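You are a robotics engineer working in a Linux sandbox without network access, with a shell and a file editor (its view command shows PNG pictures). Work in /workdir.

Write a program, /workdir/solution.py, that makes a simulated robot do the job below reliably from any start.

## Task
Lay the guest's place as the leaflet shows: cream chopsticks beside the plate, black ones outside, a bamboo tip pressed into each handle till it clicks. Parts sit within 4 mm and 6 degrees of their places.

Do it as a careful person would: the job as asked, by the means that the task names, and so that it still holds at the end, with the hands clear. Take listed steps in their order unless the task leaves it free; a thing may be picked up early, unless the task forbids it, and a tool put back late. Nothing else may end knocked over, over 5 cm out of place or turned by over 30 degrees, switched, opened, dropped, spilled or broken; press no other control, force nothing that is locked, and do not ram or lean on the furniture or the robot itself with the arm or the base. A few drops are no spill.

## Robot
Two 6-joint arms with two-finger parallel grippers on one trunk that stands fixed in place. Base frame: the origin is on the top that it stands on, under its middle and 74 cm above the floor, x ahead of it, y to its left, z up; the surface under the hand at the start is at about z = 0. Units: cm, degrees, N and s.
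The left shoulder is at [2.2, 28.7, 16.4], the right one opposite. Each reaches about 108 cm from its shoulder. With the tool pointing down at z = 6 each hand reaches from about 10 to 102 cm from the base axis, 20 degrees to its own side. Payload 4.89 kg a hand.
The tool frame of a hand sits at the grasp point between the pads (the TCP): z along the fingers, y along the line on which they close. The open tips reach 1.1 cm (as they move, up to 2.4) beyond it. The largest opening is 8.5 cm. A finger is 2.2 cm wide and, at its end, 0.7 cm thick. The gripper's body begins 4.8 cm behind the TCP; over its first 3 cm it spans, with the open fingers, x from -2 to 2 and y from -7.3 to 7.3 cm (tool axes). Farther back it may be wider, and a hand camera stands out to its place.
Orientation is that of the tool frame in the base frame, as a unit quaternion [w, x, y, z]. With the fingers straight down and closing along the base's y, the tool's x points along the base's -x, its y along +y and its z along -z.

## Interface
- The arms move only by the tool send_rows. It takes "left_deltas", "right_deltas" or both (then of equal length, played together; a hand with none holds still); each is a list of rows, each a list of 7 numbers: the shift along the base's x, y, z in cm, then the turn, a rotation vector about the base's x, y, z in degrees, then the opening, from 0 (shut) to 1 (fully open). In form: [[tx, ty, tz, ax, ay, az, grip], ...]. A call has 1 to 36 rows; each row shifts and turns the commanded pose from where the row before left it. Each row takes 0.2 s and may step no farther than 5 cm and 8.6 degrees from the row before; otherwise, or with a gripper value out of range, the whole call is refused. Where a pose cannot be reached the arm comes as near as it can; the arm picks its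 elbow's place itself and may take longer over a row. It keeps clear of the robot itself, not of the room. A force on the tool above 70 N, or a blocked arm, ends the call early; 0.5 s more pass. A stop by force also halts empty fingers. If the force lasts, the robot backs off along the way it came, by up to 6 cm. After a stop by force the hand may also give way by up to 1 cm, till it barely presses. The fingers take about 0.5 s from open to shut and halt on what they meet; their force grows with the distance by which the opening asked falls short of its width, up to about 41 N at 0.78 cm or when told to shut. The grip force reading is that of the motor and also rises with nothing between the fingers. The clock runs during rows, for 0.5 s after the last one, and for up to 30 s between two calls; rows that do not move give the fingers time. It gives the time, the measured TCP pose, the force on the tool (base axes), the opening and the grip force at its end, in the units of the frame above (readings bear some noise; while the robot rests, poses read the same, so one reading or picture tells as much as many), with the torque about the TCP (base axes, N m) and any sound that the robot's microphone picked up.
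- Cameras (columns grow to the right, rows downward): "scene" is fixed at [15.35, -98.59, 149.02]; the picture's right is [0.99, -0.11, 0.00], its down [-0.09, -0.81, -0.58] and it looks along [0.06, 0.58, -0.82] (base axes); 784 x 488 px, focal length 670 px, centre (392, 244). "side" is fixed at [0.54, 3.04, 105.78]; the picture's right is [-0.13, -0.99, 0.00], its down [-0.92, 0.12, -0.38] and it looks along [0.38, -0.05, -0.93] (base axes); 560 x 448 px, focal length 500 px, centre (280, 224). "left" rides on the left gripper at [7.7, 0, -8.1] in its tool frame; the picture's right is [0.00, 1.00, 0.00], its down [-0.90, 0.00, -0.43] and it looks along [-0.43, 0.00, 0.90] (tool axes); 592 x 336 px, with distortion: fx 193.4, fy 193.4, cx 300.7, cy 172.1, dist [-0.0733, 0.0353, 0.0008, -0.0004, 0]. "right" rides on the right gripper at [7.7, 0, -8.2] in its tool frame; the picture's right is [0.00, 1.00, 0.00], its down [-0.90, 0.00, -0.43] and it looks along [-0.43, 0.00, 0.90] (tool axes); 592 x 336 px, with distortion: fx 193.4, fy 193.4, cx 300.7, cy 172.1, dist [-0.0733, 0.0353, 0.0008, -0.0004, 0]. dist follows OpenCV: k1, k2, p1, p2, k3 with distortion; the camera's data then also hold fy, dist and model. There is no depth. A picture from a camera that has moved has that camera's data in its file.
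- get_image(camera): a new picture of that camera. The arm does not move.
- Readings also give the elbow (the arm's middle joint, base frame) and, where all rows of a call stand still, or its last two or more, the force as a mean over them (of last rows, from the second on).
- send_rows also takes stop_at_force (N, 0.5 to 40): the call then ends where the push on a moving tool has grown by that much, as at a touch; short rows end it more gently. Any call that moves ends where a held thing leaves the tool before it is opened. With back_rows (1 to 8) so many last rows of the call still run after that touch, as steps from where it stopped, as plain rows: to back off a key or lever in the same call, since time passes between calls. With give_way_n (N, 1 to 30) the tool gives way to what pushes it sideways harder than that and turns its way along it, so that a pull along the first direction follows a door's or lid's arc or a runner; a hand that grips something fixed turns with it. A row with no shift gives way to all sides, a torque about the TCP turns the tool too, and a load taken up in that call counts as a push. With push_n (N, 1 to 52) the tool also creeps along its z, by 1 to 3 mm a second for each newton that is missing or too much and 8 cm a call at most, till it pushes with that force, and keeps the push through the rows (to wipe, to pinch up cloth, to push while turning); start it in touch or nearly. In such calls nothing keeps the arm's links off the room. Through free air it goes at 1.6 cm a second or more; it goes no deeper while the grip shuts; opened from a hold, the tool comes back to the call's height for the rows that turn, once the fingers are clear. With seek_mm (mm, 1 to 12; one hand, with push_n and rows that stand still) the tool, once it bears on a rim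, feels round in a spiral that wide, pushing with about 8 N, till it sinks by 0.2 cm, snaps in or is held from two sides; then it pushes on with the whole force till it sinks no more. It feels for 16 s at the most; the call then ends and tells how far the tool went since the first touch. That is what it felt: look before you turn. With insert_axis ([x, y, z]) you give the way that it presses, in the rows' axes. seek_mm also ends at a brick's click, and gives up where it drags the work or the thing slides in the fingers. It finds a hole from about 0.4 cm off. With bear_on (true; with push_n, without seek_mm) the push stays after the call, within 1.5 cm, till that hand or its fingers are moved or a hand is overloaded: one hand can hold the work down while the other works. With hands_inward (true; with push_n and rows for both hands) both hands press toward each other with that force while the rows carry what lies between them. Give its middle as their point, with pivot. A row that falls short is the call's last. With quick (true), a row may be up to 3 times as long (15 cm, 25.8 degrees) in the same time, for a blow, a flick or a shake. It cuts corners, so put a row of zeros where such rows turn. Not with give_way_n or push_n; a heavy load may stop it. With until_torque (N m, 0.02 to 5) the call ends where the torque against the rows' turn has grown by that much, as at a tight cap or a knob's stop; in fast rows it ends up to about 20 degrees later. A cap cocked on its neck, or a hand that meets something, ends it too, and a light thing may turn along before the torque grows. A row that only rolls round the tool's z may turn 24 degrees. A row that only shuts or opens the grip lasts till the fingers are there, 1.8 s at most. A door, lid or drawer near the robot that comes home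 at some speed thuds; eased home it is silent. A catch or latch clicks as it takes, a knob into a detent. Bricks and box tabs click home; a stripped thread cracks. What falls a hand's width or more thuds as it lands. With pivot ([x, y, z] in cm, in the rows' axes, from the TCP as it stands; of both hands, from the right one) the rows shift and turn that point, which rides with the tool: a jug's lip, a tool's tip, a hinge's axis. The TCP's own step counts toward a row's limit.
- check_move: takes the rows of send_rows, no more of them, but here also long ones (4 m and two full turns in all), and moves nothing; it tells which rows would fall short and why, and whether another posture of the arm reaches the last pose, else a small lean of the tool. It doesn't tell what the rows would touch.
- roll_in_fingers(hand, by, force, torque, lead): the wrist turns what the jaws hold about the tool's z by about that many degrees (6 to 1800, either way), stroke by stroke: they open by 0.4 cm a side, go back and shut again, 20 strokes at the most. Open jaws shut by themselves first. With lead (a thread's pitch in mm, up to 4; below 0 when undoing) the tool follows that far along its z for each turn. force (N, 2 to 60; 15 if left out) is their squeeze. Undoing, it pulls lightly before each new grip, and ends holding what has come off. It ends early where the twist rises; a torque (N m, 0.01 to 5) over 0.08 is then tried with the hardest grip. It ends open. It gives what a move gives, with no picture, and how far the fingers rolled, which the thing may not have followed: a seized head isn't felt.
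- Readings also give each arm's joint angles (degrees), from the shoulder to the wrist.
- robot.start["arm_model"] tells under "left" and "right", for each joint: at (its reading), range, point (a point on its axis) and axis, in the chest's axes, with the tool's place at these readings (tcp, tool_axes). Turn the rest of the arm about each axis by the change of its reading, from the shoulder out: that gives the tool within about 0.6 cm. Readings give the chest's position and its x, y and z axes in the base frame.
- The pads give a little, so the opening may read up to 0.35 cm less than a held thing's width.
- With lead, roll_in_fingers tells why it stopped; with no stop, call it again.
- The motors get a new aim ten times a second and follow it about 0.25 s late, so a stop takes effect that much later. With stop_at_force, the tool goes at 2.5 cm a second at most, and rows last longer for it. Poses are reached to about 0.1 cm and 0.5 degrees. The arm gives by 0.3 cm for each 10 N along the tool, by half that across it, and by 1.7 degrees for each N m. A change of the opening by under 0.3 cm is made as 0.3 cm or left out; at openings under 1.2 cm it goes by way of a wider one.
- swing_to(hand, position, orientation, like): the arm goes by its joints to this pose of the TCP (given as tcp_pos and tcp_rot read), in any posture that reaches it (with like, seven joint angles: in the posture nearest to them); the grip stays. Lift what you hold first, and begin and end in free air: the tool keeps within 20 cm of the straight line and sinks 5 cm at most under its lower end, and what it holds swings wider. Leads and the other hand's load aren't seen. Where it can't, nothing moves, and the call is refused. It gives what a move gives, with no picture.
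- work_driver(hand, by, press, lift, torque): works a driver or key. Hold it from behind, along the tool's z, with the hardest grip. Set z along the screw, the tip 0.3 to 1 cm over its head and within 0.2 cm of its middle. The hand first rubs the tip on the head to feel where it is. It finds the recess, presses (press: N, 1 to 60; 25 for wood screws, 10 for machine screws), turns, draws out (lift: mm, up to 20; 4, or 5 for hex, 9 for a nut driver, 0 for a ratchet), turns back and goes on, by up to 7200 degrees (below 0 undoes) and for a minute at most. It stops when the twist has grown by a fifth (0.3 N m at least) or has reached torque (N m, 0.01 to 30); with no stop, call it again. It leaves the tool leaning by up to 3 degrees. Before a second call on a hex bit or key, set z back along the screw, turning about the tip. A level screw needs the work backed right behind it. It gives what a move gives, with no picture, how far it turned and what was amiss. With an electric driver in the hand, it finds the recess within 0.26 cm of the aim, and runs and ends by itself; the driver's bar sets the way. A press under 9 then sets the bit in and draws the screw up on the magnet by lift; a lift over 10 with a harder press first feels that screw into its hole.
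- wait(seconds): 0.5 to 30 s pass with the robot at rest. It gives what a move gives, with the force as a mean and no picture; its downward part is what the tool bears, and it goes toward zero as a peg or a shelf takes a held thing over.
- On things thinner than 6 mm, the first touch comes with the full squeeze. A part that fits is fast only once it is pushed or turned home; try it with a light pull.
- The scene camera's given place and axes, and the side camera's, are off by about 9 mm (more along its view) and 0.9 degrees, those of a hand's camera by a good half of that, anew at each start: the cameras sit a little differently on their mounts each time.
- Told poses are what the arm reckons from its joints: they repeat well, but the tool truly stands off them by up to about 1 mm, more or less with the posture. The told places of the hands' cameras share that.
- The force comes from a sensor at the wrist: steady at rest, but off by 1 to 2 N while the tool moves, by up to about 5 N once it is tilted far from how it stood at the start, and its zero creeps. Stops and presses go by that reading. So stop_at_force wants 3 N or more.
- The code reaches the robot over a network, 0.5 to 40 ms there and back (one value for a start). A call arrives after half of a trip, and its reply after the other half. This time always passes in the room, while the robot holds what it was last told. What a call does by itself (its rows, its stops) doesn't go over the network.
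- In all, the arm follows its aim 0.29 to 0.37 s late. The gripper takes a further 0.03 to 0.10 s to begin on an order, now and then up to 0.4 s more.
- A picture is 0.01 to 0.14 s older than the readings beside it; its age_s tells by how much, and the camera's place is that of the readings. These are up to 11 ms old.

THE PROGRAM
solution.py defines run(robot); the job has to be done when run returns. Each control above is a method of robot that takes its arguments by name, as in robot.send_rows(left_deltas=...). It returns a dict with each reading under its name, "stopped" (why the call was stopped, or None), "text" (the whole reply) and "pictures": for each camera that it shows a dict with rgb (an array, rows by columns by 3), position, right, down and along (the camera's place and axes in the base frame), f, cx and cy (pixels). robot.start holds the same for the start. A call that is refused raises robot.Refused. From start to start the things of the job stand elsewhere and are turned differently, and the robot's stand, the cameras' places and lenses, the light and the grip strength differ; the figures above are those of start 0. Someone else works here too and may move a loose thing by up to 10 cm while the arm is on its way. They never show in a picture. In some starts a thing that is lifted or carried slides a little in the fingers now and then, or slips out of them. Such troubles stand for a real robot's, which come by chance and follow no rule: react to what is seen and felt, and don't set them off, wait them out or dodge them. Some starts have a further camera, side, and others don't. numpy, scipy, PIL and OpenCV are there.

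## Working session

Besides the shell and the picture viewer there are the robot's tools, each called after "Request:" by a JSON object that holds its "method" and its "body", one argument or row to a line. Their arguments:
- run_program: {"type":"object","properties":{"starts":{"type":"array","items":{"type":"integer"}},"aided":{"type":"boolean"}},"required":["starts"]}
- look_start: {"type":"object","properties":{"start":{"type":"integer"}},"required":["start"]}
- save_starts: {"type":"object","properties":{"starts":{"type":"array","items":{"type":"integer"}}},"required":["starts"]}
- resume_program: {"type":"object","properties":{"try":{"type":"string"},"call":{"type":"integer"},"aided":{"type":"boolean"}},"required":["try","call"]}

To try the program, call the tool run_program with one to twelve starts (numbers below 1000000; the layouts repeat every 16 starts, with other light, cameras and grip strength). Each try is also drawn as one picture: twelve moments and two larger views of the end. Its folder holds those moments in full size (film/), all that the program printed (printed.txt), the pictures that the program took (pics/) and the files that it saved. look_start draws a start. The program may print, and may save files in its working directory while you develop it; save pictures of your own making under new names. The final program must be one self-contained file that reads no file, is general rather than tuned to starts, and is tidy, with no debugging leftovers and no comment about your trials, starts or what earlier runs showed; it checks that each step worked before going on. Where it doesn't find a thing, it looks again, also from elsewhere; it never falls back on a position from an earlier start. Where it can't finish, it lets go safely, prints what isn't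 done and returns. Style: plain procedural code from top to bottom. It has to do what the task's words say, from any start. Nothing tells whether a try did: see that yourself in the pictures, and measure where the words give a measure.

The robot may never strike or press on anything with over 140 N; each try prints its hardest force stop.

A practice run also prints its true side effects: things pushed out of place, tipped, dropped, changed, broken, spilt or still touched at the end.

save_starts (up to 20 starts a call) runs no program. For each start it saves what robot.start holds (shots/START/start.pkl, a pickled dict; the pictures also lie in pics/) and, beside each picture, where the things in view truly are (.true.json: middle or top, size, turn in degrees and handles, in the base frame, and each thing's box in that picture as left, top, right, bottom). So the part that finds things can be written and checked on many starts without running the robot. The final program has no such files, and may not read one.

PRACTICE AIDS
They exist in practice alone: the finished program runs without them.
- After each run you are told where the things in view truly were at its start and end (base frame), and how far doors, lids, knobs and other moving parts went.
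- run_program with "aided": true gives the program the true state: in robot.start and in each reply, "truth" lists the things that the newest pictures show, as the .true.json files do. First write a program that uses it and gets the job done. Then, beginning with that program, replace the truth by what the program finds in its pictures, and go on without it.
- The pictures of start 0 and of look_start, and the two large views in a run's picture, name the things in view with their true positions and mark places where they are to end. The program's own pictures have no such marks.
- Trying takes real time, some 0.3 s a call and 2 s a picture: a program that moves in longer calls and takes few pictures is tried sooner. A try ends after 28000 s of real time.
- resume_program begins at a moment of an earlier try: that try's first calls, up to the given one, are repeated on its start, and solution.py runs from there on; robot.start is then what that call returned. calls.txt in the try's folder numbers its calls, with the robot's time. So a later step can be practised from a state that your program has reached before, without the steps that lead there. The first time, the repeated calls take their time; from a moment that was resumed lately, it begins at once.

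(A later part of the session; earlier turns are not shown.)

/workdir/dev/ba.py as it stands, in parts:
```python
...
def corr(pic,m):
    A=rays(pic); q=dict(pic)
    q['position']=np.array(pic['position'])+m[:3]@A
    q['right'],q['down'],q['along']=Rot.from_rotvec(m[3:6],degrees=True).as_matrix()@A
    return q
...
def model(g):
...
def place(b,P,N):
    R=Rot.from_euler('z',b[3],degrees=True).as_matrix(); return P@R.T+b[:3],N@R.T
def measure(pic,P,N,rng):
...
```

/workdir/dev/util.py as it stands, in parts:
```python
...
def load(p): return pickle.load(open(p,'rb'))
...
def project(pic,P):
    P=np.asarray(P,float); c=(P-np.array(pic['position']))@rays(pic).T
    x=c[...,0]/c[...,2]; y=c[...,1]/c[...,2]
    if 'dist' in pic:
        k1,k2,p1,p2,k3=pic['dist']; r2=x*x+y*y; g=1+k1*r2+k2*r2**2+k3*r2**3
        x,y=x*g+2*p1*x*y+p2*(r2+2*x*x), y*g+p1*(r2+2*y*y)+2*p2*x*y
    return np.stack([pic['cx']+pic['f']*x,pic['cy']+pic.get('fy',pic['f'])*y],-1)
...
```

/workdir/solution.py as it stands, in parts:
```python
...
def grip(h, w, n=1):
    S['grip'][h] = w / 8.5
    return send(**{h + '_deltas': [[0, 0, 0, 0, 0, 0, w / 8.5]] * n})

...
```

```bash
cd /workdir/dev; cat > t3.py <<'EOF'
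from ba import *
np.set_printoptions(precision=3,suppress=True,linewidth=150)
g=np.array([-7.76,-4.79,7.3,-7.76,8.18,3.01,8.2,5.47,6.415,1.337,0.285,16.36,13.385,-10.77,3.7,6.3,10.1,12.7,.6])
P0,N0=model(g)
def fit(pics,x,free):
    x=x.copy()
    for rng in (5,2,1.5):
        P,N=place(x[:4],P0,N0)
        obs=[measure(corr(p,x[4:10]),P,N,rng) for p in pics]
        def res(z):
            y=x.copy(); y[free]=z
            P,N=place(y[:4],P0,N0)
            return np.concatenate([((project(corr(p,y[4:10]),P[ok])-u[ok])*n[ok]).sum(1) for p,(u,n,ok) in zip(pics,obs)])
        x[free]=least_squares(res,x[free],loss='soft_l1',f_scale=0.2).x
    return x
for h in ('right','left'):
    pics=[load(f'../runs/005_start0/cal_{h}{k}.pkl') for k in range(10)]
    x0=np.r_[30.2,3.4,1.0,-86,np.zeros(6)]
    x=fit(pics,x0,list(range(10))); print(h,'all',x)
    fr=[0,1,3,4,5,6,7,8,9]
    x=fit(pics,x0,fr); print(h,'z=1',x)
    for sub in ([2,7,9],[2,6,4],[1,6,8,4],[2,5,8],[3,5,0],[3,5,0,9]): print(sub,fit([pics[i] for i in sub],x0,fr))
    for p in pics: print('   ',fit([p],x,[0,1,2,3])[:4]-x[:4])
EOF
python3 t3.py
```

```text
right all [ 30.252   3.545   0.947 -86.087  -0.132  -0.216   0.159   0.131   0.11   -0.236]
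right z=1 [ 30.253   3.545   1.    -86.072  -0.135  -0.199   0.11    0.136   0.102  -0.222]
[2, 7, 9] [ 30.272   3.537   1.    -86.352  -0.087  -0.162   0.114   0.041   0.22   -0.491]
[2, 6, 4] [ 30.258   3.559   1.    -86.45   -0.098  -0.224   0.112   0.172   0.215  -0.568]
[1, 6, 8, 4] [ 30.241   3.536   1.    -85.98   -0.183  -0.25    0.116   0.209   0.012  -0.149]
[2, 5, 8] [ 30.267   3.555   1.    -85.951  -0.108  -0.165   0.112   0.081   0.104  -0.072]
[3, 5, 0] [ 30.35    3.503   1.    -97.612   1.473  -0.057   0.166   0.136   5.146 -10.6  ]
[3, 5, 0, 9] [ 30.255   3.544   1.    -86.158  -0.103  -0.19    0.104   0.13    0.189  -0.28 ]
    [-0.011 -0.004  0.008 -0.024]
    [-0.012 -0.027  0.007 -0.   ]
    [ 0.023  0.015  0.001 -0.019]
    [-0.007 -0.002 -0.02   0.016]
    [0.007 0.031 0.003 0.014]
    [-0.003  0.01  -0.01  -0.021]
    [-0.017 -0.02   0.01  -0.041]
    [-0.004 -0.017 -0.005  0.04 ]
    [ 0.009 -0.022  0.024  0.011]
    [0.018 0.01  0.008 0.017]
left all [ 30.252   3.427   1.045 -85.811  -0.234   0.151  -0.082   0.541  -0.321  -0.245]
left z=1 [ 30.25    3.427   1.    -85.825  -0.233   0.136  -0.04    0.537  -0.316  -0.257]
[2, 7, 9] [ 30.26    3.43    1.    -85.897  -0.195   0.193  -0.032   0.425  -0.236  -0.319]
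[2, 6, 4] [ 30.218   3.436   1.    -80.765  -0.886   0.161  -0.022   0.556  -2.481   4.307]
[1, 6, 8, 4] [ 30.243   3.433   1.    -85.802  -0.228   0.067  -0.055   0.67   -0.338  -0.229]
[2, 5, 8] [ 30.236   3.431   1.    -85.542  -0.212   0.145  -0.032   0.524  -0.309   0.034]
[3, 5, 0] [ 30.192   3.435   1.    -79.406  -1.064   0.239  -0.007   0.401  -3.056   5.545]
[3, 5, 0, 9] [ 30.246   3.42    1.    -85.855  -0.215   0.176  -0.033   0.43   -0.254  -0.271]
    [ 0.022  0.004 -0.008 -0.007]
    [-0.025  0.004 -0.021 -0.035]
    [ 0.008 -0.005 -0.019  0.027]
    [ 0.003  0.002 -0.003 -0.021]
    [0.017 0.002 0.008 0.013]
    [-0.017  0.005  0.01   0.017]
    [ 0.001 -0.015  0.007 -0.027]
    [ 0.006  0.017 -0.005 -0.003]
    [-0.018 -0.018  0.006 -0.029]
    [-0.002  0.004  0.014  0.029]
```

```bash
cd /workdir/dev; cat > p1_base.py <<'EOF'
"""Lay a guest's place: chopstick rest, handles, bamboo tips, cup and plate, in the leaflet's order.

A hand pose is [x, y, z, yaw, tilt, lean] (cm, degrees). At zero angles the fingers point down, close
along y, and the camera sits behind them, looking towards +x. Tilt turns the hand about the line on
which it closes (its top goes forward), lean turns it sideways.
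The place of a thing is [x, y, z, yaw, slope]. Board points are (u, v, height), as the guest sees them.
"""
from types import SimpleNamespace

import cv2
import numpy as np
from scipy import ndimage
from scipy.optimize import least_squares
from scipy.spatial.transform import Rotation

HANDS = ("left", "right")
SIDE = {"left": 1, "right": -1}
UP = np.array([0.0, 0.0, 1.0])
CAMERA = np.array([7.7, 0.0, -8.15])
STRAIGHT_DOWN = 25.5
JAWS = 8.5
FINGER_REACH = 2.43
FINGER_HALF = 1.1

BOARD_TOP = 1.0
BOARD_HALF = (17.0, 14.0)
BORDER_HALF = (16.36, 13.385)
PLATE_SPOT, PLATE_RING = (-7.76, -4.79), 7.3
CUP_SPOT, CUP_RING = (-7.76, 8.18), 3.01
REST_SPOT, FRAME_HALF, FRAME_TOP = (8.2, 5.47), (6.415, 1.337), 0.285
LANES = (3.7, 6.3, 10.1, 12.7)
DASH_V, BUTT_V = -10.77, -10.5


class Trouble(Exception):
    """A step did not work and cannot be put right."""


# ---------------------------------------------------------------- geometry

def wrap(angle, period=360.0):
    return (angle + period / 2) % period - period / 2


def heading(yaw, slope=0.0):
    yaw, slope = np.radians([yaw, slope])
    return np.array([np.cos(yaw) * np.cos(slope), np.sin(yaw) * np.cos(slope), np.sin(slope)])


def bearing(vector):
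    return np.degrees(np.arctan2(vector[1], vector[0]))


def thing_axes(place):
    """Columns: along the thing, to its left, up."""
    along, left = heading(place[3], place[4]), heading(place[3] + 90)
    return np.column_stack([along, left, np.cross(along, left)])


def to_base(place, points):
    return np.asarray(points, float) @ thing_axes(place).T + place[:3]


def to_thing(place, points):
    return (np.asarray(points, float) - place[:3]) @ thing_axes(place)


def tool_axes(pose):
    return Rotation.from_euler("ZYX", pose[3:], degrees=True).as_matrix() * [-1, 1, -1]


def moved(pose, shift):
    return np.r_[pose[:3] + shift, pose[3:]]


def pinch_pose(point, below, yaw, tilt):
    """The pose that has the point between the pads, with the fingers' lowest corner that far below it."""
    pose = np.r_[point, yaw, tilt, 0.0]
    depth = FINGER_REACH - (below - FINGER_HALF * abs(np.sin(np.radians(tilt)))) / np.cos(np.radians(tilt))
    return moved(pose, -depth * tool_axes(pose)[:, 2])


def camera_pose(point, yaw, tilt=STRAIGHT_DOWN):
    """The pose that has the hand's camera at the point."""
    pose = np.r_[point, yaw, tilt, 0.0]
    return moved(pose, -tool_axes(pose) @ CAMERA)


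# ---------------------------------------------------------------- motion

def reading(job, hand, name):
    return np.array(job.reply[f"{hand}_{name}"], float)


def measured_pose(job, hand):
    w, x, y, z = reading(job, hand, "tcp_rot")
    angles = Rotation.from_matrix(Rotation.from_quat([x, y, z, w]).as_matrix() * [-1, 1, -1]).as_euler("ZYX", degrees=True)
    return unwound(hand, np.r_[reading(job, hand, "tcp_pos"), angles])


def arm_heading(hand, pose):
    """The direction in which the arm stretches from its base for this pose."""
    wrist = pose[:3] - 24.2 * tool_axes(pose)[:, 2] - [6.0, 42.0 * SIDE[hand], 0.0]
    return bearing(wrist) + SIDE[hand] * np.degrees(np.arcsin(min(1.0, 13.4 / np.hypot(*wrist[:2]))))


def unwound(hand, pose):
    """The same pose, with the yaw that the last joint reaches without passing its stop."""
    middle = arm_heading(hand, pose)
    return np.r_[pose[:3], middle + wrap(pose[3] - middle), pose[4:]]


def rows_through(start, poses, grip, step, turn):
    rows = []
    for pose in poses:
        change = pose - start
        count = max(1, int(np.ceil(max(np.linalg.norm(change[:3]) / step, np.linalg.norm(change[3:]) / turn))))
        for k in range(count):
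            before, after = (tool_axes(start + change * j / count) for j in (k, k + 1))
            rows.append([*change[:3] / count, *Rotation.from_matrix(after @ before.T).as_rotvec(degrees=True), grip])
        start = pose
    return [[float(value) for value in row] for row in rows]


def send(job, hand, rows, **options):
    job.reply = job.robot.send_rows(**{f"{hand}_deltas": rows}, **options)
    return job.reply["stopped"]


def go(job, hand, *poses, step=4.0, turn=7.0, **options):
    """Moves through the poses. True if the hand got there, False if it was stopped or fell short."""
    poses = [unwound(hand, np.asarray(pose, float)) for pose in poses]
    rows = rows_through(job.aim[hand], poses, job.grip[hand], step, turn)
    stopped = any(send(job, hand, rows[k:k + 36], **options) for k in range(0, len(rows), 36))
    actual = measured_pose(job, hand)
    arrived = not stopped and np.linalg.norm(actual[:3] - poses[-1][:3]) < 0.7
    job.aim[hand] = poses[-1] if arrived else actual
    return arrived


def shift(job, hand, by, **options):
    return go(job, hand, moved(job.aim[hand], np.asarray(by, float)), **options)


def lower(job, hand, depth, force=3.0):
    """Feels down by that much at the most. True at a touch."""
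    return not shift(job, hand, -depth * UP, step=0.1, stop_at_force=force)


def set_jaws(job, hand, width):
    job.grip[hand] = width / JAWS
    send(job, hand, [[0.0] * 6 + [job.grip[hand]]])
    return float(reading(job, hand, "width"))


def reachable(job, hand, *poses):
    rows = rows_through(job.aim[hand], [unwound(hand, pose) for pose in poses], job.grip[hand], 100.0, 45.0)
    return "every row is in reach" in job.robot.check_move(**{f"{hand}_deltas": rows})["text"]


# ---------------------------------------------------------------- cameras

def look(job, hand):
    picture = job.robot.get_image(camera=hand)["pictures"][hand]
    axes = Rotation.from_matrix([picture["right"], picture["down"], picture["along"]]).as_matrix()
    told = SimpleNamespace(hand=hand, rgb=picture["rgb"].astype(np.float32), told_at=np.array(picture["position"]),
                           told_axes=axes, focal=np.array([picture["f"], picture.get("fy", picture["f"])]),
                           centre=np.array([picture["cx"], picture["cy"]]), dist=picture.get("dist", np.zeros(5)),
                           jaws=float(reading(job, hand, "width")))
    return mounted(told, job.mount[hand])


def mounted(view, mount):
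    """The view, corrected for how the camera sits on its mount (shift and turn in its own axes)."""
    view.at = view.told_at + mount[:3] @ view.told_axes
    view.axes = Rotation.from_rotvec(mount[3:], degrees=True).as_matrix() @ view.told_axes
    return view


def project(view, points):
    local = (points - view.at) @ view.axes.T
    depth = np.maximum(local[..., 2], 0.1)
    x, y = np.clip(local[..., 0] / depth, -2.2, 2.2), np.clip(local[..., 1] / depth, -2.2, 2.2)
    k1, k2, p1, p2, k3 = view.dist
    r2 = x * x + y * y
    radial = 1 + r2 * (k1 + r2 * (k2 + r2 * k3))
    bent = [x * radial + 2 * p1 * x * y + p2 * (r2 + 2 * x * x), y * radial + p1 * (r2 + 2 * y * y) + 2 * p2 * x * y]
    return np.stack(bent, -1) * view.focal + view.centre


def sample(image, pixels):
    flat = pixels.reshape(len(pixels), -1, 2).astype(np.float32)
    values = cv2.remap(image, flat, None, cv2.INTER_LINEAR, borderMode=cv2.BORDER_REPLICATE)
    return values.reshape(pixels.shape[:-1] + image.shape[2:])
EOF
cat > x_board0.py <<'EOF'


def board_lines():
    points, tangents = [], []
    for (u, v), radius, count in ((PLATE_SPOT, PLATE_RING, 60), (CUP_SPOT, CUP_RING, 30)):
        for angle in np.arange(count) * 360 / count:
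            points.append(heading(angle) * radius + [u, v, 0]); tangents.append(heading(angle + 90))
    for (u, v), (a, b), z, along, across in ((REST_SPOT, FRAME_HALF, FRAME_TOP, 14, 3), ((0, 0), BORDER_HALF, 0, 24, 20)):
        for side in (-1, 1):
            for t in np.linspace(-1, 1, along + 2)[1:-1]:
                points.append([u + a * t, v + side * b, z]); tangents.append([1, 0, 0])
            for t in np.linspace(-1, 1, across + 2)[1:-1]:
                points.append([u + side * a, v + b * t, z]); tangents.append([0, 1, 0])
    return np.array(points, float), np.array(tangents, float)
EOF
cat > dbg.py <<'EOF'


# ======== debugging wrappers (development only)
import pickle, sys
_look, _send = look, send
_N = [0]
def look(job, hand, *a, **k):
    v = _look(job, hand, *a, **k)
    f = sys._getframe(1); names = []
    while f and len(names) < 3:
        if not f.f_code.co_name.startswith('<'): names.append(f.f_code.co_name)
        f = f.f_back
    d = dict(vars(v)); d = {a: b for a, b in d.items() if a in ('hand', 'told_at', 'told_axes', 'focal', 'centre', 'dist', 'jaws', 'at', 'axes')}
    d['rgb'] = v.rgb.astype(np.uint8); d['truth'] = job.reply.get('truth'); d['aim'] = job.aim[hand]; d['by'] = names
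    d['board'] = dict(getattr(job, 'board', {})); d['mount'] = dict(job.mount); d['t'] = job.reply.get('t')
    pickle.dump(d, open(f'v{_N[0]:03d}.pkl', 'wb')); print(f'  [v{_N[0]:03d} {hand} {names}]'); _N[0] += 1
    return v
def send(job, hand, rows, **o):
    s = _send(job, hand, rows, **o)
    extra = [l for l in job.reply['text'].split('\n') if not l.startswith(('t:', 'left_', 'right_', 'chest', 'left joints', 'right joints', 'truth'))]
    if extra: print('  >>', job.reply['t'], hand, ' | '.join(extra)[:260])
    return s
def show(job, hand, tag=''):
    r = job.reply
    print(tag, hand, 't', r['t'], np.round(measured_pose(job, hand), 2), 'F', r[hand + '_ft_force'], 'T', r[hand + '_torque'], 'w', r[hand + '_width'], r[hand + '_gripper_force'])
np.set_printoptions(precision=2, suppress=True, linewidth=170)
EOF
cat > e6.py <<'EOF'

def new_job(robot):
    job = SimpleNamespace(robot=robot, reply=robot.start, aim={}, grip={}, mount={}, board={})
    for h in HANDS:
        job.aim[h] = measured_pose(job, h); job.grip[h] = float(reading(job, h, 'width')) / JAWS
        job.grip[h] = min(1, job.grip[h]) if job.grip[h] > 0.12 else 0.0
    job.mount = {'right': np.array([-0.135, -0.199, 0.11, 0.136, 0.102, -0.222]), 'left': np.array([-0.233, 0.136, -0.04, 0.537, -0.316, -0.257])}
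    job.board = {'right': np.array([30.253, 3.545, 1, -86.072, 0]), 'left': np.array([30.25, 3.427, 1, -85.825, 0])}
    return job
def truth(job, name):
    return [t for t in job.robot.get_image(camera='side')['truth'] if name in t['name']]
def run(robot):
    job = new_job(robot)
    T = robot.start['truth']
    go(job, 'left', [38, 35, 33, 0, 0, 0]); go(job, 'right', [38, -30, 30, 0, 0, 0])
    h = 'left'
    set_jaws(job, h, 3.6)
    c = np.array([26.2, 43.2, 1.7])
    g = pinch_pose(c + 3.2 * heading(-93), 0.65, -93, 35)
    print(reachable(job, h, moved(g, [8, -2, 9]), moved(g, [0, 0, 3.5]), g))
    go(job, h, moved(g, [8, -2, 9])); go(job, h, moved(g, [0, 0, 3.5])); look(job, h)
    go(job, h, g, step=1); show(job, h, 'pre')
    set_jaws(job, h, 0); show(job, h, 'grip')
    shift(job, h, [0, 0, 3.5], step=1); look(job, h); shift(job, h, [8, 0, 4], step=2)
    b = job.board[h]
    p = pinch_pose(to_base(b, [REST_SPOT[0] + 3.2, REST_SPOT[1], 1.2]), 0.65, b[3], 35)
    go(job, h, moved(p, [0, 0, 7]), step=2); go(job, h, moved(p, [0, 0, 0.8]), step=1); look(job, h)
    print(lower(job, h, 1.3)); show(job, h, 'down'); print(p)
    set_jaws(job, h, 3.6); look(job, h); shift(job, h, [0, 0, 6], step=2); look(job, h)
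    print(truth(job, 'rest'))
    go(job, h, [36, 35, 25, 0, 0, 0])
    h = 'right'; b = job.board[h]
    set_jaws(job, h, 2.6)
    for k, t in enumerate([t for t in T if 'handle' in t['name'] and 'chop' in t['name']]):
        c = np.array(t['centre']); g = pinch_pose(c, 0.7, 3, 8)
        go(job, h, moved(g, [0, 0, 5])); look(job, h); go(job, h, g, step=1); show(job, h, 'pre')
        set_jaws(job, h, 0); show(job, h, 'grip')
        shift(job, h, [0, 0, 4], step=1)
        p = pinch_pose(to_base(b, [LANES[k], -2.25, 1.0]), 0.7, b[3] + 90, 4)
        go(job, h, moved(p, [0, 0, 4]), step=2); go(job, h, moved(p, [0, 0, 0.8]), step=1); look(job, h)
        print(lower(job, h, 1.3)); show(job, h, 'down'); print(p)
        set_jaws(job, h, 1.9); shift(job, h, [0, 0, 5], step=2); set_jaws(job, h, 2.6)
    go(job, h, camera_pose(to_base(b, [8.2, 0, 15]), b[3] + 90)); set_jaws(job, h, 8.5); look(job, h)
    print(truth(job, 'chopstick handle'))
EOF
cat p1_base.py dbg.py e6.py > ../solution.py
```

```text
(no output)
```

Request:
{"method": "run_program", "body": {
  "starts": [0],
  "aided": true
}}

```text
start 0: the program ran to its end; ended at 107 s after 75 calls; force stops 0; side effects: none; picture: runs/008_start0/film.png
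truly, at the start (base frame, cm): lacquer place board middle [30.2, 3.4, 0.7], turned -86.0 degrees; chopstick rest middle [26.2, 43.2, 1.4], turned -93.0 degrees; bone plate middle [43.0, 39.0, 1.7], turned -93.0 degrees; handleless cup middle [30.4, 32.0, 3.1], turned -93.0 degrees; cream chopstick handle middle [25.9, -22.2, 2.2], turned -87.0 degrees; cream chopstick handle middle [26.2, -27.2, 2.2], turned -87.0 degrees; black chopstick handle middle [26.4, -32.2, 2.2], turned -87.0 degrees; black chopstick handle middle [26.7, -37.2, 2.2], turned -87.0 degrees; bamboo tip middle [41.0, -21.5, 2.0], turned -87.0 degrees; bamboo tip middle [41.3, -26.5, 2.0], turned -87.0 degrees; bamboo tip middle [41.5, -31.4, 2.0], turned -87.0 degrees; bamboo tip middle [41.8, -36.5, 2.0], turned -87.0 degrees; place setting leaflet middle [58.6, 3.5, 13.3], turned -90.0 degrees; china tray middle [37.0, 39.4, 0.7], turned -93.0 degrees; chopstick tray middle [32.2, -29.4, 1.1], turned -87.0 degrees
truly, at the end (base frame, cm): lacquer place board middle [30.2, 3.4, 0.7], turned -86.0 degrees; chopstick rest middle [26.2, 43.2, 1.4], turned -93.0 degrees; bone plate middle [43.0, 39.0, 1.7], turned -93.0 degrees; handleless cup middle [30.4, 32.0, 3.1], turned -93.0 degrees; cream chopstick handle middle [28.4, -0.3, 1.7], turned -86.0 degrees; cream chopstick handle middle [28.5, -2.9, 1.7], turned -86.0 degrees; black chopstick handle middle [28.8, -6.7, 1.7], turned -87.0 degrees; black chopstick handle middle [29.0, -9.4, 1.7], turned -86.0 degrees; bamboo tip middle [41.0, -21.5, 2.0], turned -87.0 degrees; bamboo tip middle [41.3, -26.5, 2.0], turned -87.0 degrees; bamboo tip middle [41.5, -31.4, 2.0], turned -87.0 degrees; bamboo tip middle [41.7, -36.5, 2.0], turned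 -87.0 degrees; place setting leaflet middle [58.6, 3.5, 13.3], turned -90.0 degrees; china tray middle [37.0, 39.4, 0.7], turned -93.0 degrees; chopstick tray middle [32.2, -29.4, 1.1], turned -87.0 degrees
.57 0.1
grip right t 56.0 [ 26.41 -27.17   4.09   3.32   7.81  -0.12] F [-0.1, -1.2, 0.5] T [0.18, -0.02, -0.03] w 0.92 41.0
  [v008 right ['run', '_run_code', '_run_module_as_main']]
  >> 64.7 right stopped in row 9 (right hand): the force on the tool changed by as much as was asked; the commanded pose now lies on the row's line, as far along as the tool got
True
down right t 64.7 [28.51 -2.89  3.94  4.24  4.02 -0.08] F [1.0, 0.1, 1.4] T [0.0, 0.23, -0.01] w 0.89 40.7
[28.57 -2.89  3.8   3.93  4.    0.  ]
  [v009 right ['run', '_run_code', '_run_module_as_main']]
pre right t 72.3 [ 26.63 -32.15   4.02   2.64   7.45   0.06] F [0.3, -0.5, 1.0] T [0.07, 0.05, -0.01] w 2.57 0.1
grip right t 73.4 [ 26.63 -32.15   4.01   2.64   7.45   0.06] F [0.6, -1.0, 1.0] T [0.06, 0.06, 0.01] w 0.92 40.7
  [v010 right ['run', '_run_code', '_run_module_as_main']]
  >> 82.3 right stopped in row 10 (right hand): the force on the tool changed by as much as was asked; the commanded pose now lies on the row's line, as far along as the tool got
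True
down right t 82.3 [28.87 -6.66  3.83  3.45  4.01  0.24] F [0.1, 0.4, 1.6] T [-0.04, 0.13, -0.02] w 0.89 40.6
[28.83 -6.68  3.8   3.93  4.    0.  ]
  [v011 right ['run', '_run_code', '_run_module_as_main']]
pre right t 89.9 [ 26.93 -37.25   4.06   3.21   7.58  -0.13] F [-0.2, -0.9, 0.2] T [0.14, -0.03, -0.02] w 2.57 0.0
grip right t 91.2 [ 26.93 -37.23   4.04   3.21   7.58  -0.13] F [-0.5, 0.7, 0.3] T [0.11, -0.09, -0.06] w 0.92 41.4
  [v012 right ['run', '_run_code', '_run_module_as_main']]
  >> 100.2 right stopped in row 10 (right hand): the force on the tool changed by as much as was asked; the commanded pose now lies on the row's line, as far along as the tool got
True
down right t 100.2 [29.08 -9.41  3.9   4.01  3.56 -0.22] F [0.6, 0.8, 1.9] T [-0.12, 0.22, 0.0] w 0.89 40.4
[29.   -9.27  3.8   3.93  4.    0.  ]
  [v013 right ['run', '_run_code', '_run_module_as_main']]
[{'name': 'cream chopstick handle', 'centre': [28.4, -0.3, 1.7], 'size': [0.9, 0.9, 16.5], 'yaw': -86.0, 'tilt': 88, 'foot_top_z': [1.0, 2.4]}, {'name': 'cream chopstick handle', 'centre': [28.5, -2.9, 1.7], 'size': [0.9, 0.9, 16.5], 'yaw': -86.0, 'tilt': 88, 'foot_top_z': [1.0, 2.4]}, {'name': 'black chopstick handle', 'centre': [28.8, -6.7, 1.7], 'size': [0.9, 0.9, 16.5], 'yaw': -87.0, 'tilt': 88, 'foot_top_z': [1.0, 2.4]}, {'name': 'black chopstick handle', 'centre': [29.0, -9.4, 1.7], 'size': [0.9, 0.9, 16.5], 'yaw': -86.0, 'tilt': 88, 'foot_top_z': [1.0, 2.4]}]
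```

```bash
cd /workdir; cut -c1-200 runs/008_start0/printed.txt | head -34
```

```text
False
  [v000 left ['run', '_run_code', '_run_module_as_main']]
  >> 12.5 left left hand out of reach, approached as far as the arm can: row 3 (row 3: the arm would meet the robot's body; short by 0.7 cm and 0.0 degrees)
pre left t 12.5 [ 25.92  38.67   5.15 -93.26  35.    -0.09] F [-0.1, -1.0, -0.2] T [0.16, -0.09, 0.03] w 3.63 0.2
grip left t 13.6 [ 25.92  38.67   5.14 -93.26  35.    -0.09] F [-0.2, -1.0, -0.2] T [0.15, -0.1, 0.02] w 0.0 29.9
  [v001 left ['run', '_run_code', '_run_module_as_main']]
  >> 21.9 left left hand out of reach, approached as far as the arm can: row 22 (row 22: the arm would meet the other arm; short by 2.0 cm and 0.0 degrees)
  >> 22.8 left left hand out of reach, approached as far as the arm can: row 1 (row 1: the arm would meet the other arm; short by 1.0 cm and 0.0 degrees)
  [v002 left ['run', '_run_code', '_run_module_as_main']]
False
down left t 26.4 [ 36.18  -2.86  10.08 -86.71  35.07   0.19] F [0.6, -0.3, 1.1] T [-0.01, 0.01, 0.09] w 0.0 30.3
[ 36.64  -8.92   4.17 -85.83  35.     0.  ]
  [v003 left ['run', '_run_code', '_run_module_as_main']]
  >> 28.6 left left hand out of reach, approached as far as the arm can: row 1 (row 1: the arm would meet the other arm; short by 0.7 cm and 0.0 degrees)
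  [v004 left ['run', '_run_code', '_run_module_as_main']]
[{'name': 'chopstick rest', 'centre': [26.2, 43.2, 1.4], 'size': [12.4, 2.2, 1.8], 'yaw': -93.0, 'tilt': 0, 'foot_top_z': [0.5, 2.3]}]
  [v005 right ['run', '_run_code', '_run_module_as_main']]
pre right t 37.4 [ 26.19 -22.19   4.1    3.21   8.04  -0.12] F [0.3, 0.1, 0.4] T [-0.01, 0.06, -0.02] w 2.57 0.0
grip right t 38.5 [ 26.19 -22.19   4.1    3.21   7.92  -0.12] F [-0.2, 0.4, 0.3] T [-0.04, -0.03, -0.01] w 0.89 40.9
  [v006 right ['run', '_run_code', '_run_module_as_main']]
  >> 47.3 right stopped in row 11 (right hand): the force on the tool changed by as much as was asked; the commanded pose now lies on the row's line, as far along as the tool got
True
down right t 47.3 [28.48 -0.31  3.9   3.9   4.35  0.15] F [0.0, -1.2, 1.9] T [0.14, 0.19, -0.01] w 0.89 40.9
[28.39 -0.29  3.8   3.93  4.    0.  ]
  [v007 right ['run', '_run_code', '_run_module_as_main']]
pre right t 54.7 [ 26.41 -27.17   4.09   3.31   7.35  -0.25] F [0.1, -0.5, 0.4] T [0.09, 0.02, -0.01] w 2.57 0.1
grip right t 56.0 [ 26.41 -27.17   4.09   3.32   7.81  -0.12] F [-0.1, -1.2, 0.5] T [0.18, -0.02, -0.03] w 0.92 41.0
  [v008 right ['run', '_run_code', '_run_module_as_main']]
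  >> 64.7 right stopped in row 9 (right hand): the force on the tool changed by as much as was asked; the commanded pose now lies on the row's line, as far along as the tool got
True
down right t 64.7 [28.51 -2.89  3.94  4.24  4.02 -0.08] F [1.0, 0.1, 1.4] T [0.0, 0.23, -0.01] w 0.89 40.7
[28.57 -2.89  3.8   3.93  4.    0.  ]
  [v009 right ['run', '_run_code', '_run_module_as_main']]
pre right t 72.3 [ 26.63 -32.15   4.02   2.64   7.45   0.06] F [0.3, -0.5, 1.0] T [0.07, 0.05, -0.01] w 2.57 0.1
```

```bash
cd /workdir; ls; ls dev runs; cat dev/p1_base.py
```

```text
dev
pics
runs
shots
solution.py
start0
view
dev:
ba.py
dbg.py
e1.py
e2.py
e3.py
e4.py
e5.py
e6.py
kin.py
lib0.py
p1_base.py
t1.py
t2.py
t3.py
util.py
x_board0.py

runs:
002_start1
003_start0
004_start0
005_start0
006_start12
007_start12
008_start0
"""Lay a guest's place: chopstick rest, handles, bamboo tips, cup and plate, in the leaflet's order.

A hand pose is [x, y, z, yaw, tilt, lean] (cm, degrees). At zero angles the fingers point down, close
along y, and the camera sits behind them, looking towards +x. Tilt turns the hand about the line on
which it closes (its top goes forward), lean turns it sideways.
The place of a thing is [x, y, z, yaw, slope]. Board points are (u, v, height), as the guest sees them.
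"""
from types import SimpleNamespace

import cv2
import numpy as np
from scipy import ndimage
from scipy.optimize import least_squares
from scipy.spatial.transform import Rotation

HANDS = ("left", "right")
SIDE = {"left": 1, "right": -1}
UP = np.array([0.0, 0.0, 1.0])
CAMERA = np.array([7.7, 0.0, -8.15])
STRAIGHT_DOWN = 25.5
JAWS = 8.5
FINGER_REACH = 2.43
FINGER_HALF = 1.1

BOARD_TOP = 1.0
BOARD_HALF = (17.0, 14.0)
BORDER_HALF = (16.36, 13.385)
PLATE_SPOT, PLATE_RING = (-7.76, -4.79), 7.3
CUP_SPOT, CUP_RING = (-7.76, 8.18), 3.01
REST_SPOT, FRAME_HALF, FRAME_TOP = (8.2, 5.47), (6.415, 1.337), 0.285
LANES = (3.7, 6.3, 10.1, 12.7)
DASH_V, BUTT_V = -10.77, -10.5


class Trouble(Exception):
    """A step did not work and cannot be put right."""


# ---------------------------------------------------------------- geometry

def wrap(angle, period=360.0):
    return (angle + period / 2) % period - period / 2


def heading(yaw, slope=0.0):
    yaw, slope = np.radians([yaw, slope])
    return np.array([np.cos(yaw) * np.cos(slope), np.sin(yaw) * np.cos(slope), np.sin(slope)])


def bearing(vector):
    return np.degrees(np.arctan2(vector[1], vector[0]))


def thing_axes(place):
    """Columns: along the thing, to its left, up."""
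    along, left = heading(place[3], place[4]), heading(place[3] + 90)
    return np.column_stack([along, left, np.cross(along, left)])


def to_base(place, points):
    return np.asarray(points, float) @ thing_axes(place).T + place[:3]


def to_thing(place, points):
    return (np.asarray(points, float) - place[:3]) @ thing_axes(place)


def tool_axes(pose):
    return Rotation.from_euler("ZYX", pose[3:], degrees=True).as_matrix() * [-1, 1, -1]


def moved(pose, shift):
    return np.r_[pose[:3] + shift, pose[3:]]


def pinch_pose(point, below, yaw, tilt):
    """The pose that has the point between the pads, with the fingers' lowest corner that far below it."""
    pose = np.r_[point, yaw, tilt, 0.0]
    depth = FINGER_REACH - (below - FINGER_HALF * abs(np.sin(np.radians(tilt)))) / np.cos(np.radians(tilt))
    return moved(pose, -depth * tool_axes(pose)[:, 2])


def camera_pose(point, yaw, tilt=STRAIGHT_DOWN):
    """The pose that has the hand's camera at the point."""
    pose = np.r_[point, yaw, tilt, 0.0]
    return moved(pose, -tool_axes(pose) @ CAMERA)


# ---------------------------------------------------------------- motion

def reading(job, hand, name):
    return np.array(job.reply[f"{hand}_{name}"], float)


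def measured_pose(job, hand):
    w, x, y, z = reading(job, hand, "tcp_rot")
    angles = Rotation.from_matrix(Rotation.from_quat([x, y, z, w]).as_matrix() * [-1, 1, -1]).as_euler("ZYX", degrees=True)
    return unwound(hand, np.r_[reading(job, hand, "tcp_pos"), angles])


def arm_heading(hand, pose):
    """The direction in which the arm stretches from its base for this pose."""
    wrist = pose[:3] - 24.2 * tool_axes(pose)[:, 2] - [6.0, 42.0 * SIDE[hand], 0.0]
    return bearing(wrist) + SIDE[hand] * np.degrees(np.arcsin(min(1.0, 13.4 / np.hypot(*wrist[:2]))))


def unwound(hand, pose):
    """The same pose, with the yaw that the last joint reaches without passing its stop."""
    middle = arm_heading(hand, pose)
    return np.r_[pose[:3], middle + wrap(pose[3] - middle), pose[4:]]


def rows_through(start, poses, grip, step, turn):
    rows = []
    for pose in poses:
        change = pose - start
        count = max(1, int(np.ceil(max(np.linalg.norm(change[:3]) / step, np.linalg.norm(change[3:]) / turn))))
        for k in range(count):
            before, after = (tool_axes(start + change * j / count) for j in (k, k + 1))
            rows.append([*change[:3] / count, *Rotation.from_matrix(after @ before.T).as_rotvec(degrees=True), grip])
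        start = pose
    return [[float(value) for value in row] for row in rows]


def send(job, hand, rows, **options):
    job.reply = job.robot.send_rows(**{f"{hand}_deltas": rows}, **options)
    return job.reply["stopped"]


def go(job, hand, *poses, step=4.0, turn=7.0, **options):
    """Moves through the poses. True if the hand got there, False if it was stopped or fell short."""
    poses = [unwound(hand, np.asarray(pose, float)) for pose in poses]
    rows = rows_through(job.aim[hand], poses, job.grip[hand], step, turn)
    stopped = any(send(job, hand, rows[k:k + 36], **options) for k in range(0, len(rows), 36))
    actual = measured_pose(job, hand)
    arrived = not stopped and np.linalg.norm(actual[:3] - poses[-1][:3]) < 0.7
    job.aim[hand] = poses[-1] if arrived else actual
    return arrived


def shift(job, hand, by, **options):
    return go(job, hand, moved(job.aim[hand], np.asarray(by, float)), **options)


def lower(job, hand, depth, force=3.0):
    """Feels down by that much at the most. True at a touch."""
    return not shift(job, hand, -depth * UP, step=0.1, stop_at_force=force)


def set_jaws(job, hand, width):
    job.grip[hand] = width / JAWS
    send(job, hand, [[0.0] * 6 + [job.grip[hand]]])
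    return float(reading(job, hand, "width"))


def reachable(job, hand, *poses):
    rows = rows_through(job.aim[hand], [unwound(hand, pose) for pose in poses], job.grip[hand], 100.0, 45.0)
    return "every row is in reach" in job.robot.check_move(**{f"{hand}_deltas": rows})["text"]


# ---------------------------------------------------------------- cameras

def look(job, hand):
    picture = job.robot.get_image(camera=hand)["pictures"][hand]
    axes = Rotation.from_matrix([picture["right"], picture["down"], picture["along"]]).as_matrix()
    told = SimpleNamespace(hand=hand, rgb=picture["rgb"].astype(np.float32), told_at=np.array(picture["position"]),
                           told_axes=axes, focal=np.array([picture["f"], picture.get("fy", picture["f"])]),
                           centre=np.array([picture["cx"], picture["cy"]]), dist=picture.get("dist", np.zeros(5)),
                           jaws=float(reading(job, hand, "width")))
    return mounted(told, job.mount[hand])


def mounted(view, mount):
    """The view, corrected for how the camera sits on its mount (shift and turn in its own axes)."""
    view.at = view.told_at + mount[:3] @ view.told_axes
    view.axes = Rotation.from_rotvec(mount[3:], degrees=True).as_matrix() @ view.told_axes
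    return view


def project(view, points):
    local = (points - view.at) @ view.axes.T
    depth = np.maximum(local[..., 2], 0.1)
    x, y = np.clip(local[..., 0] / depth, -2.2, 2.2), np.clip(local[..., 1] / depth, -2.2, 2.2)
    k1, k2, p1, p2, k3 = view.dist
    r2 = x * x + y * y
    radial = 1 + r2 * (k1 + r2 * (k2 + r2 * k3))
    bent = [x * radial + 2 * p1 * x * y + p2 * (r2 + 2 * x * x), y * radial + p1 * (r2 + 2 * y * y) + 2 * p2 * x * y]
    return np.stack(bent, -1) * view.focal + view.centre


def sample(image, pixels):
    flat = pixels.reshape(len(pixels), -1, 2).astype(np.float32)
    values = cv2.remap(image, flat, None, cv2.INTER_LINEAR, borderMode=cv2.BORDER_REPLICATE)
    return values.reshape(pixels.shape[:-1] + image.shape[2:])
```

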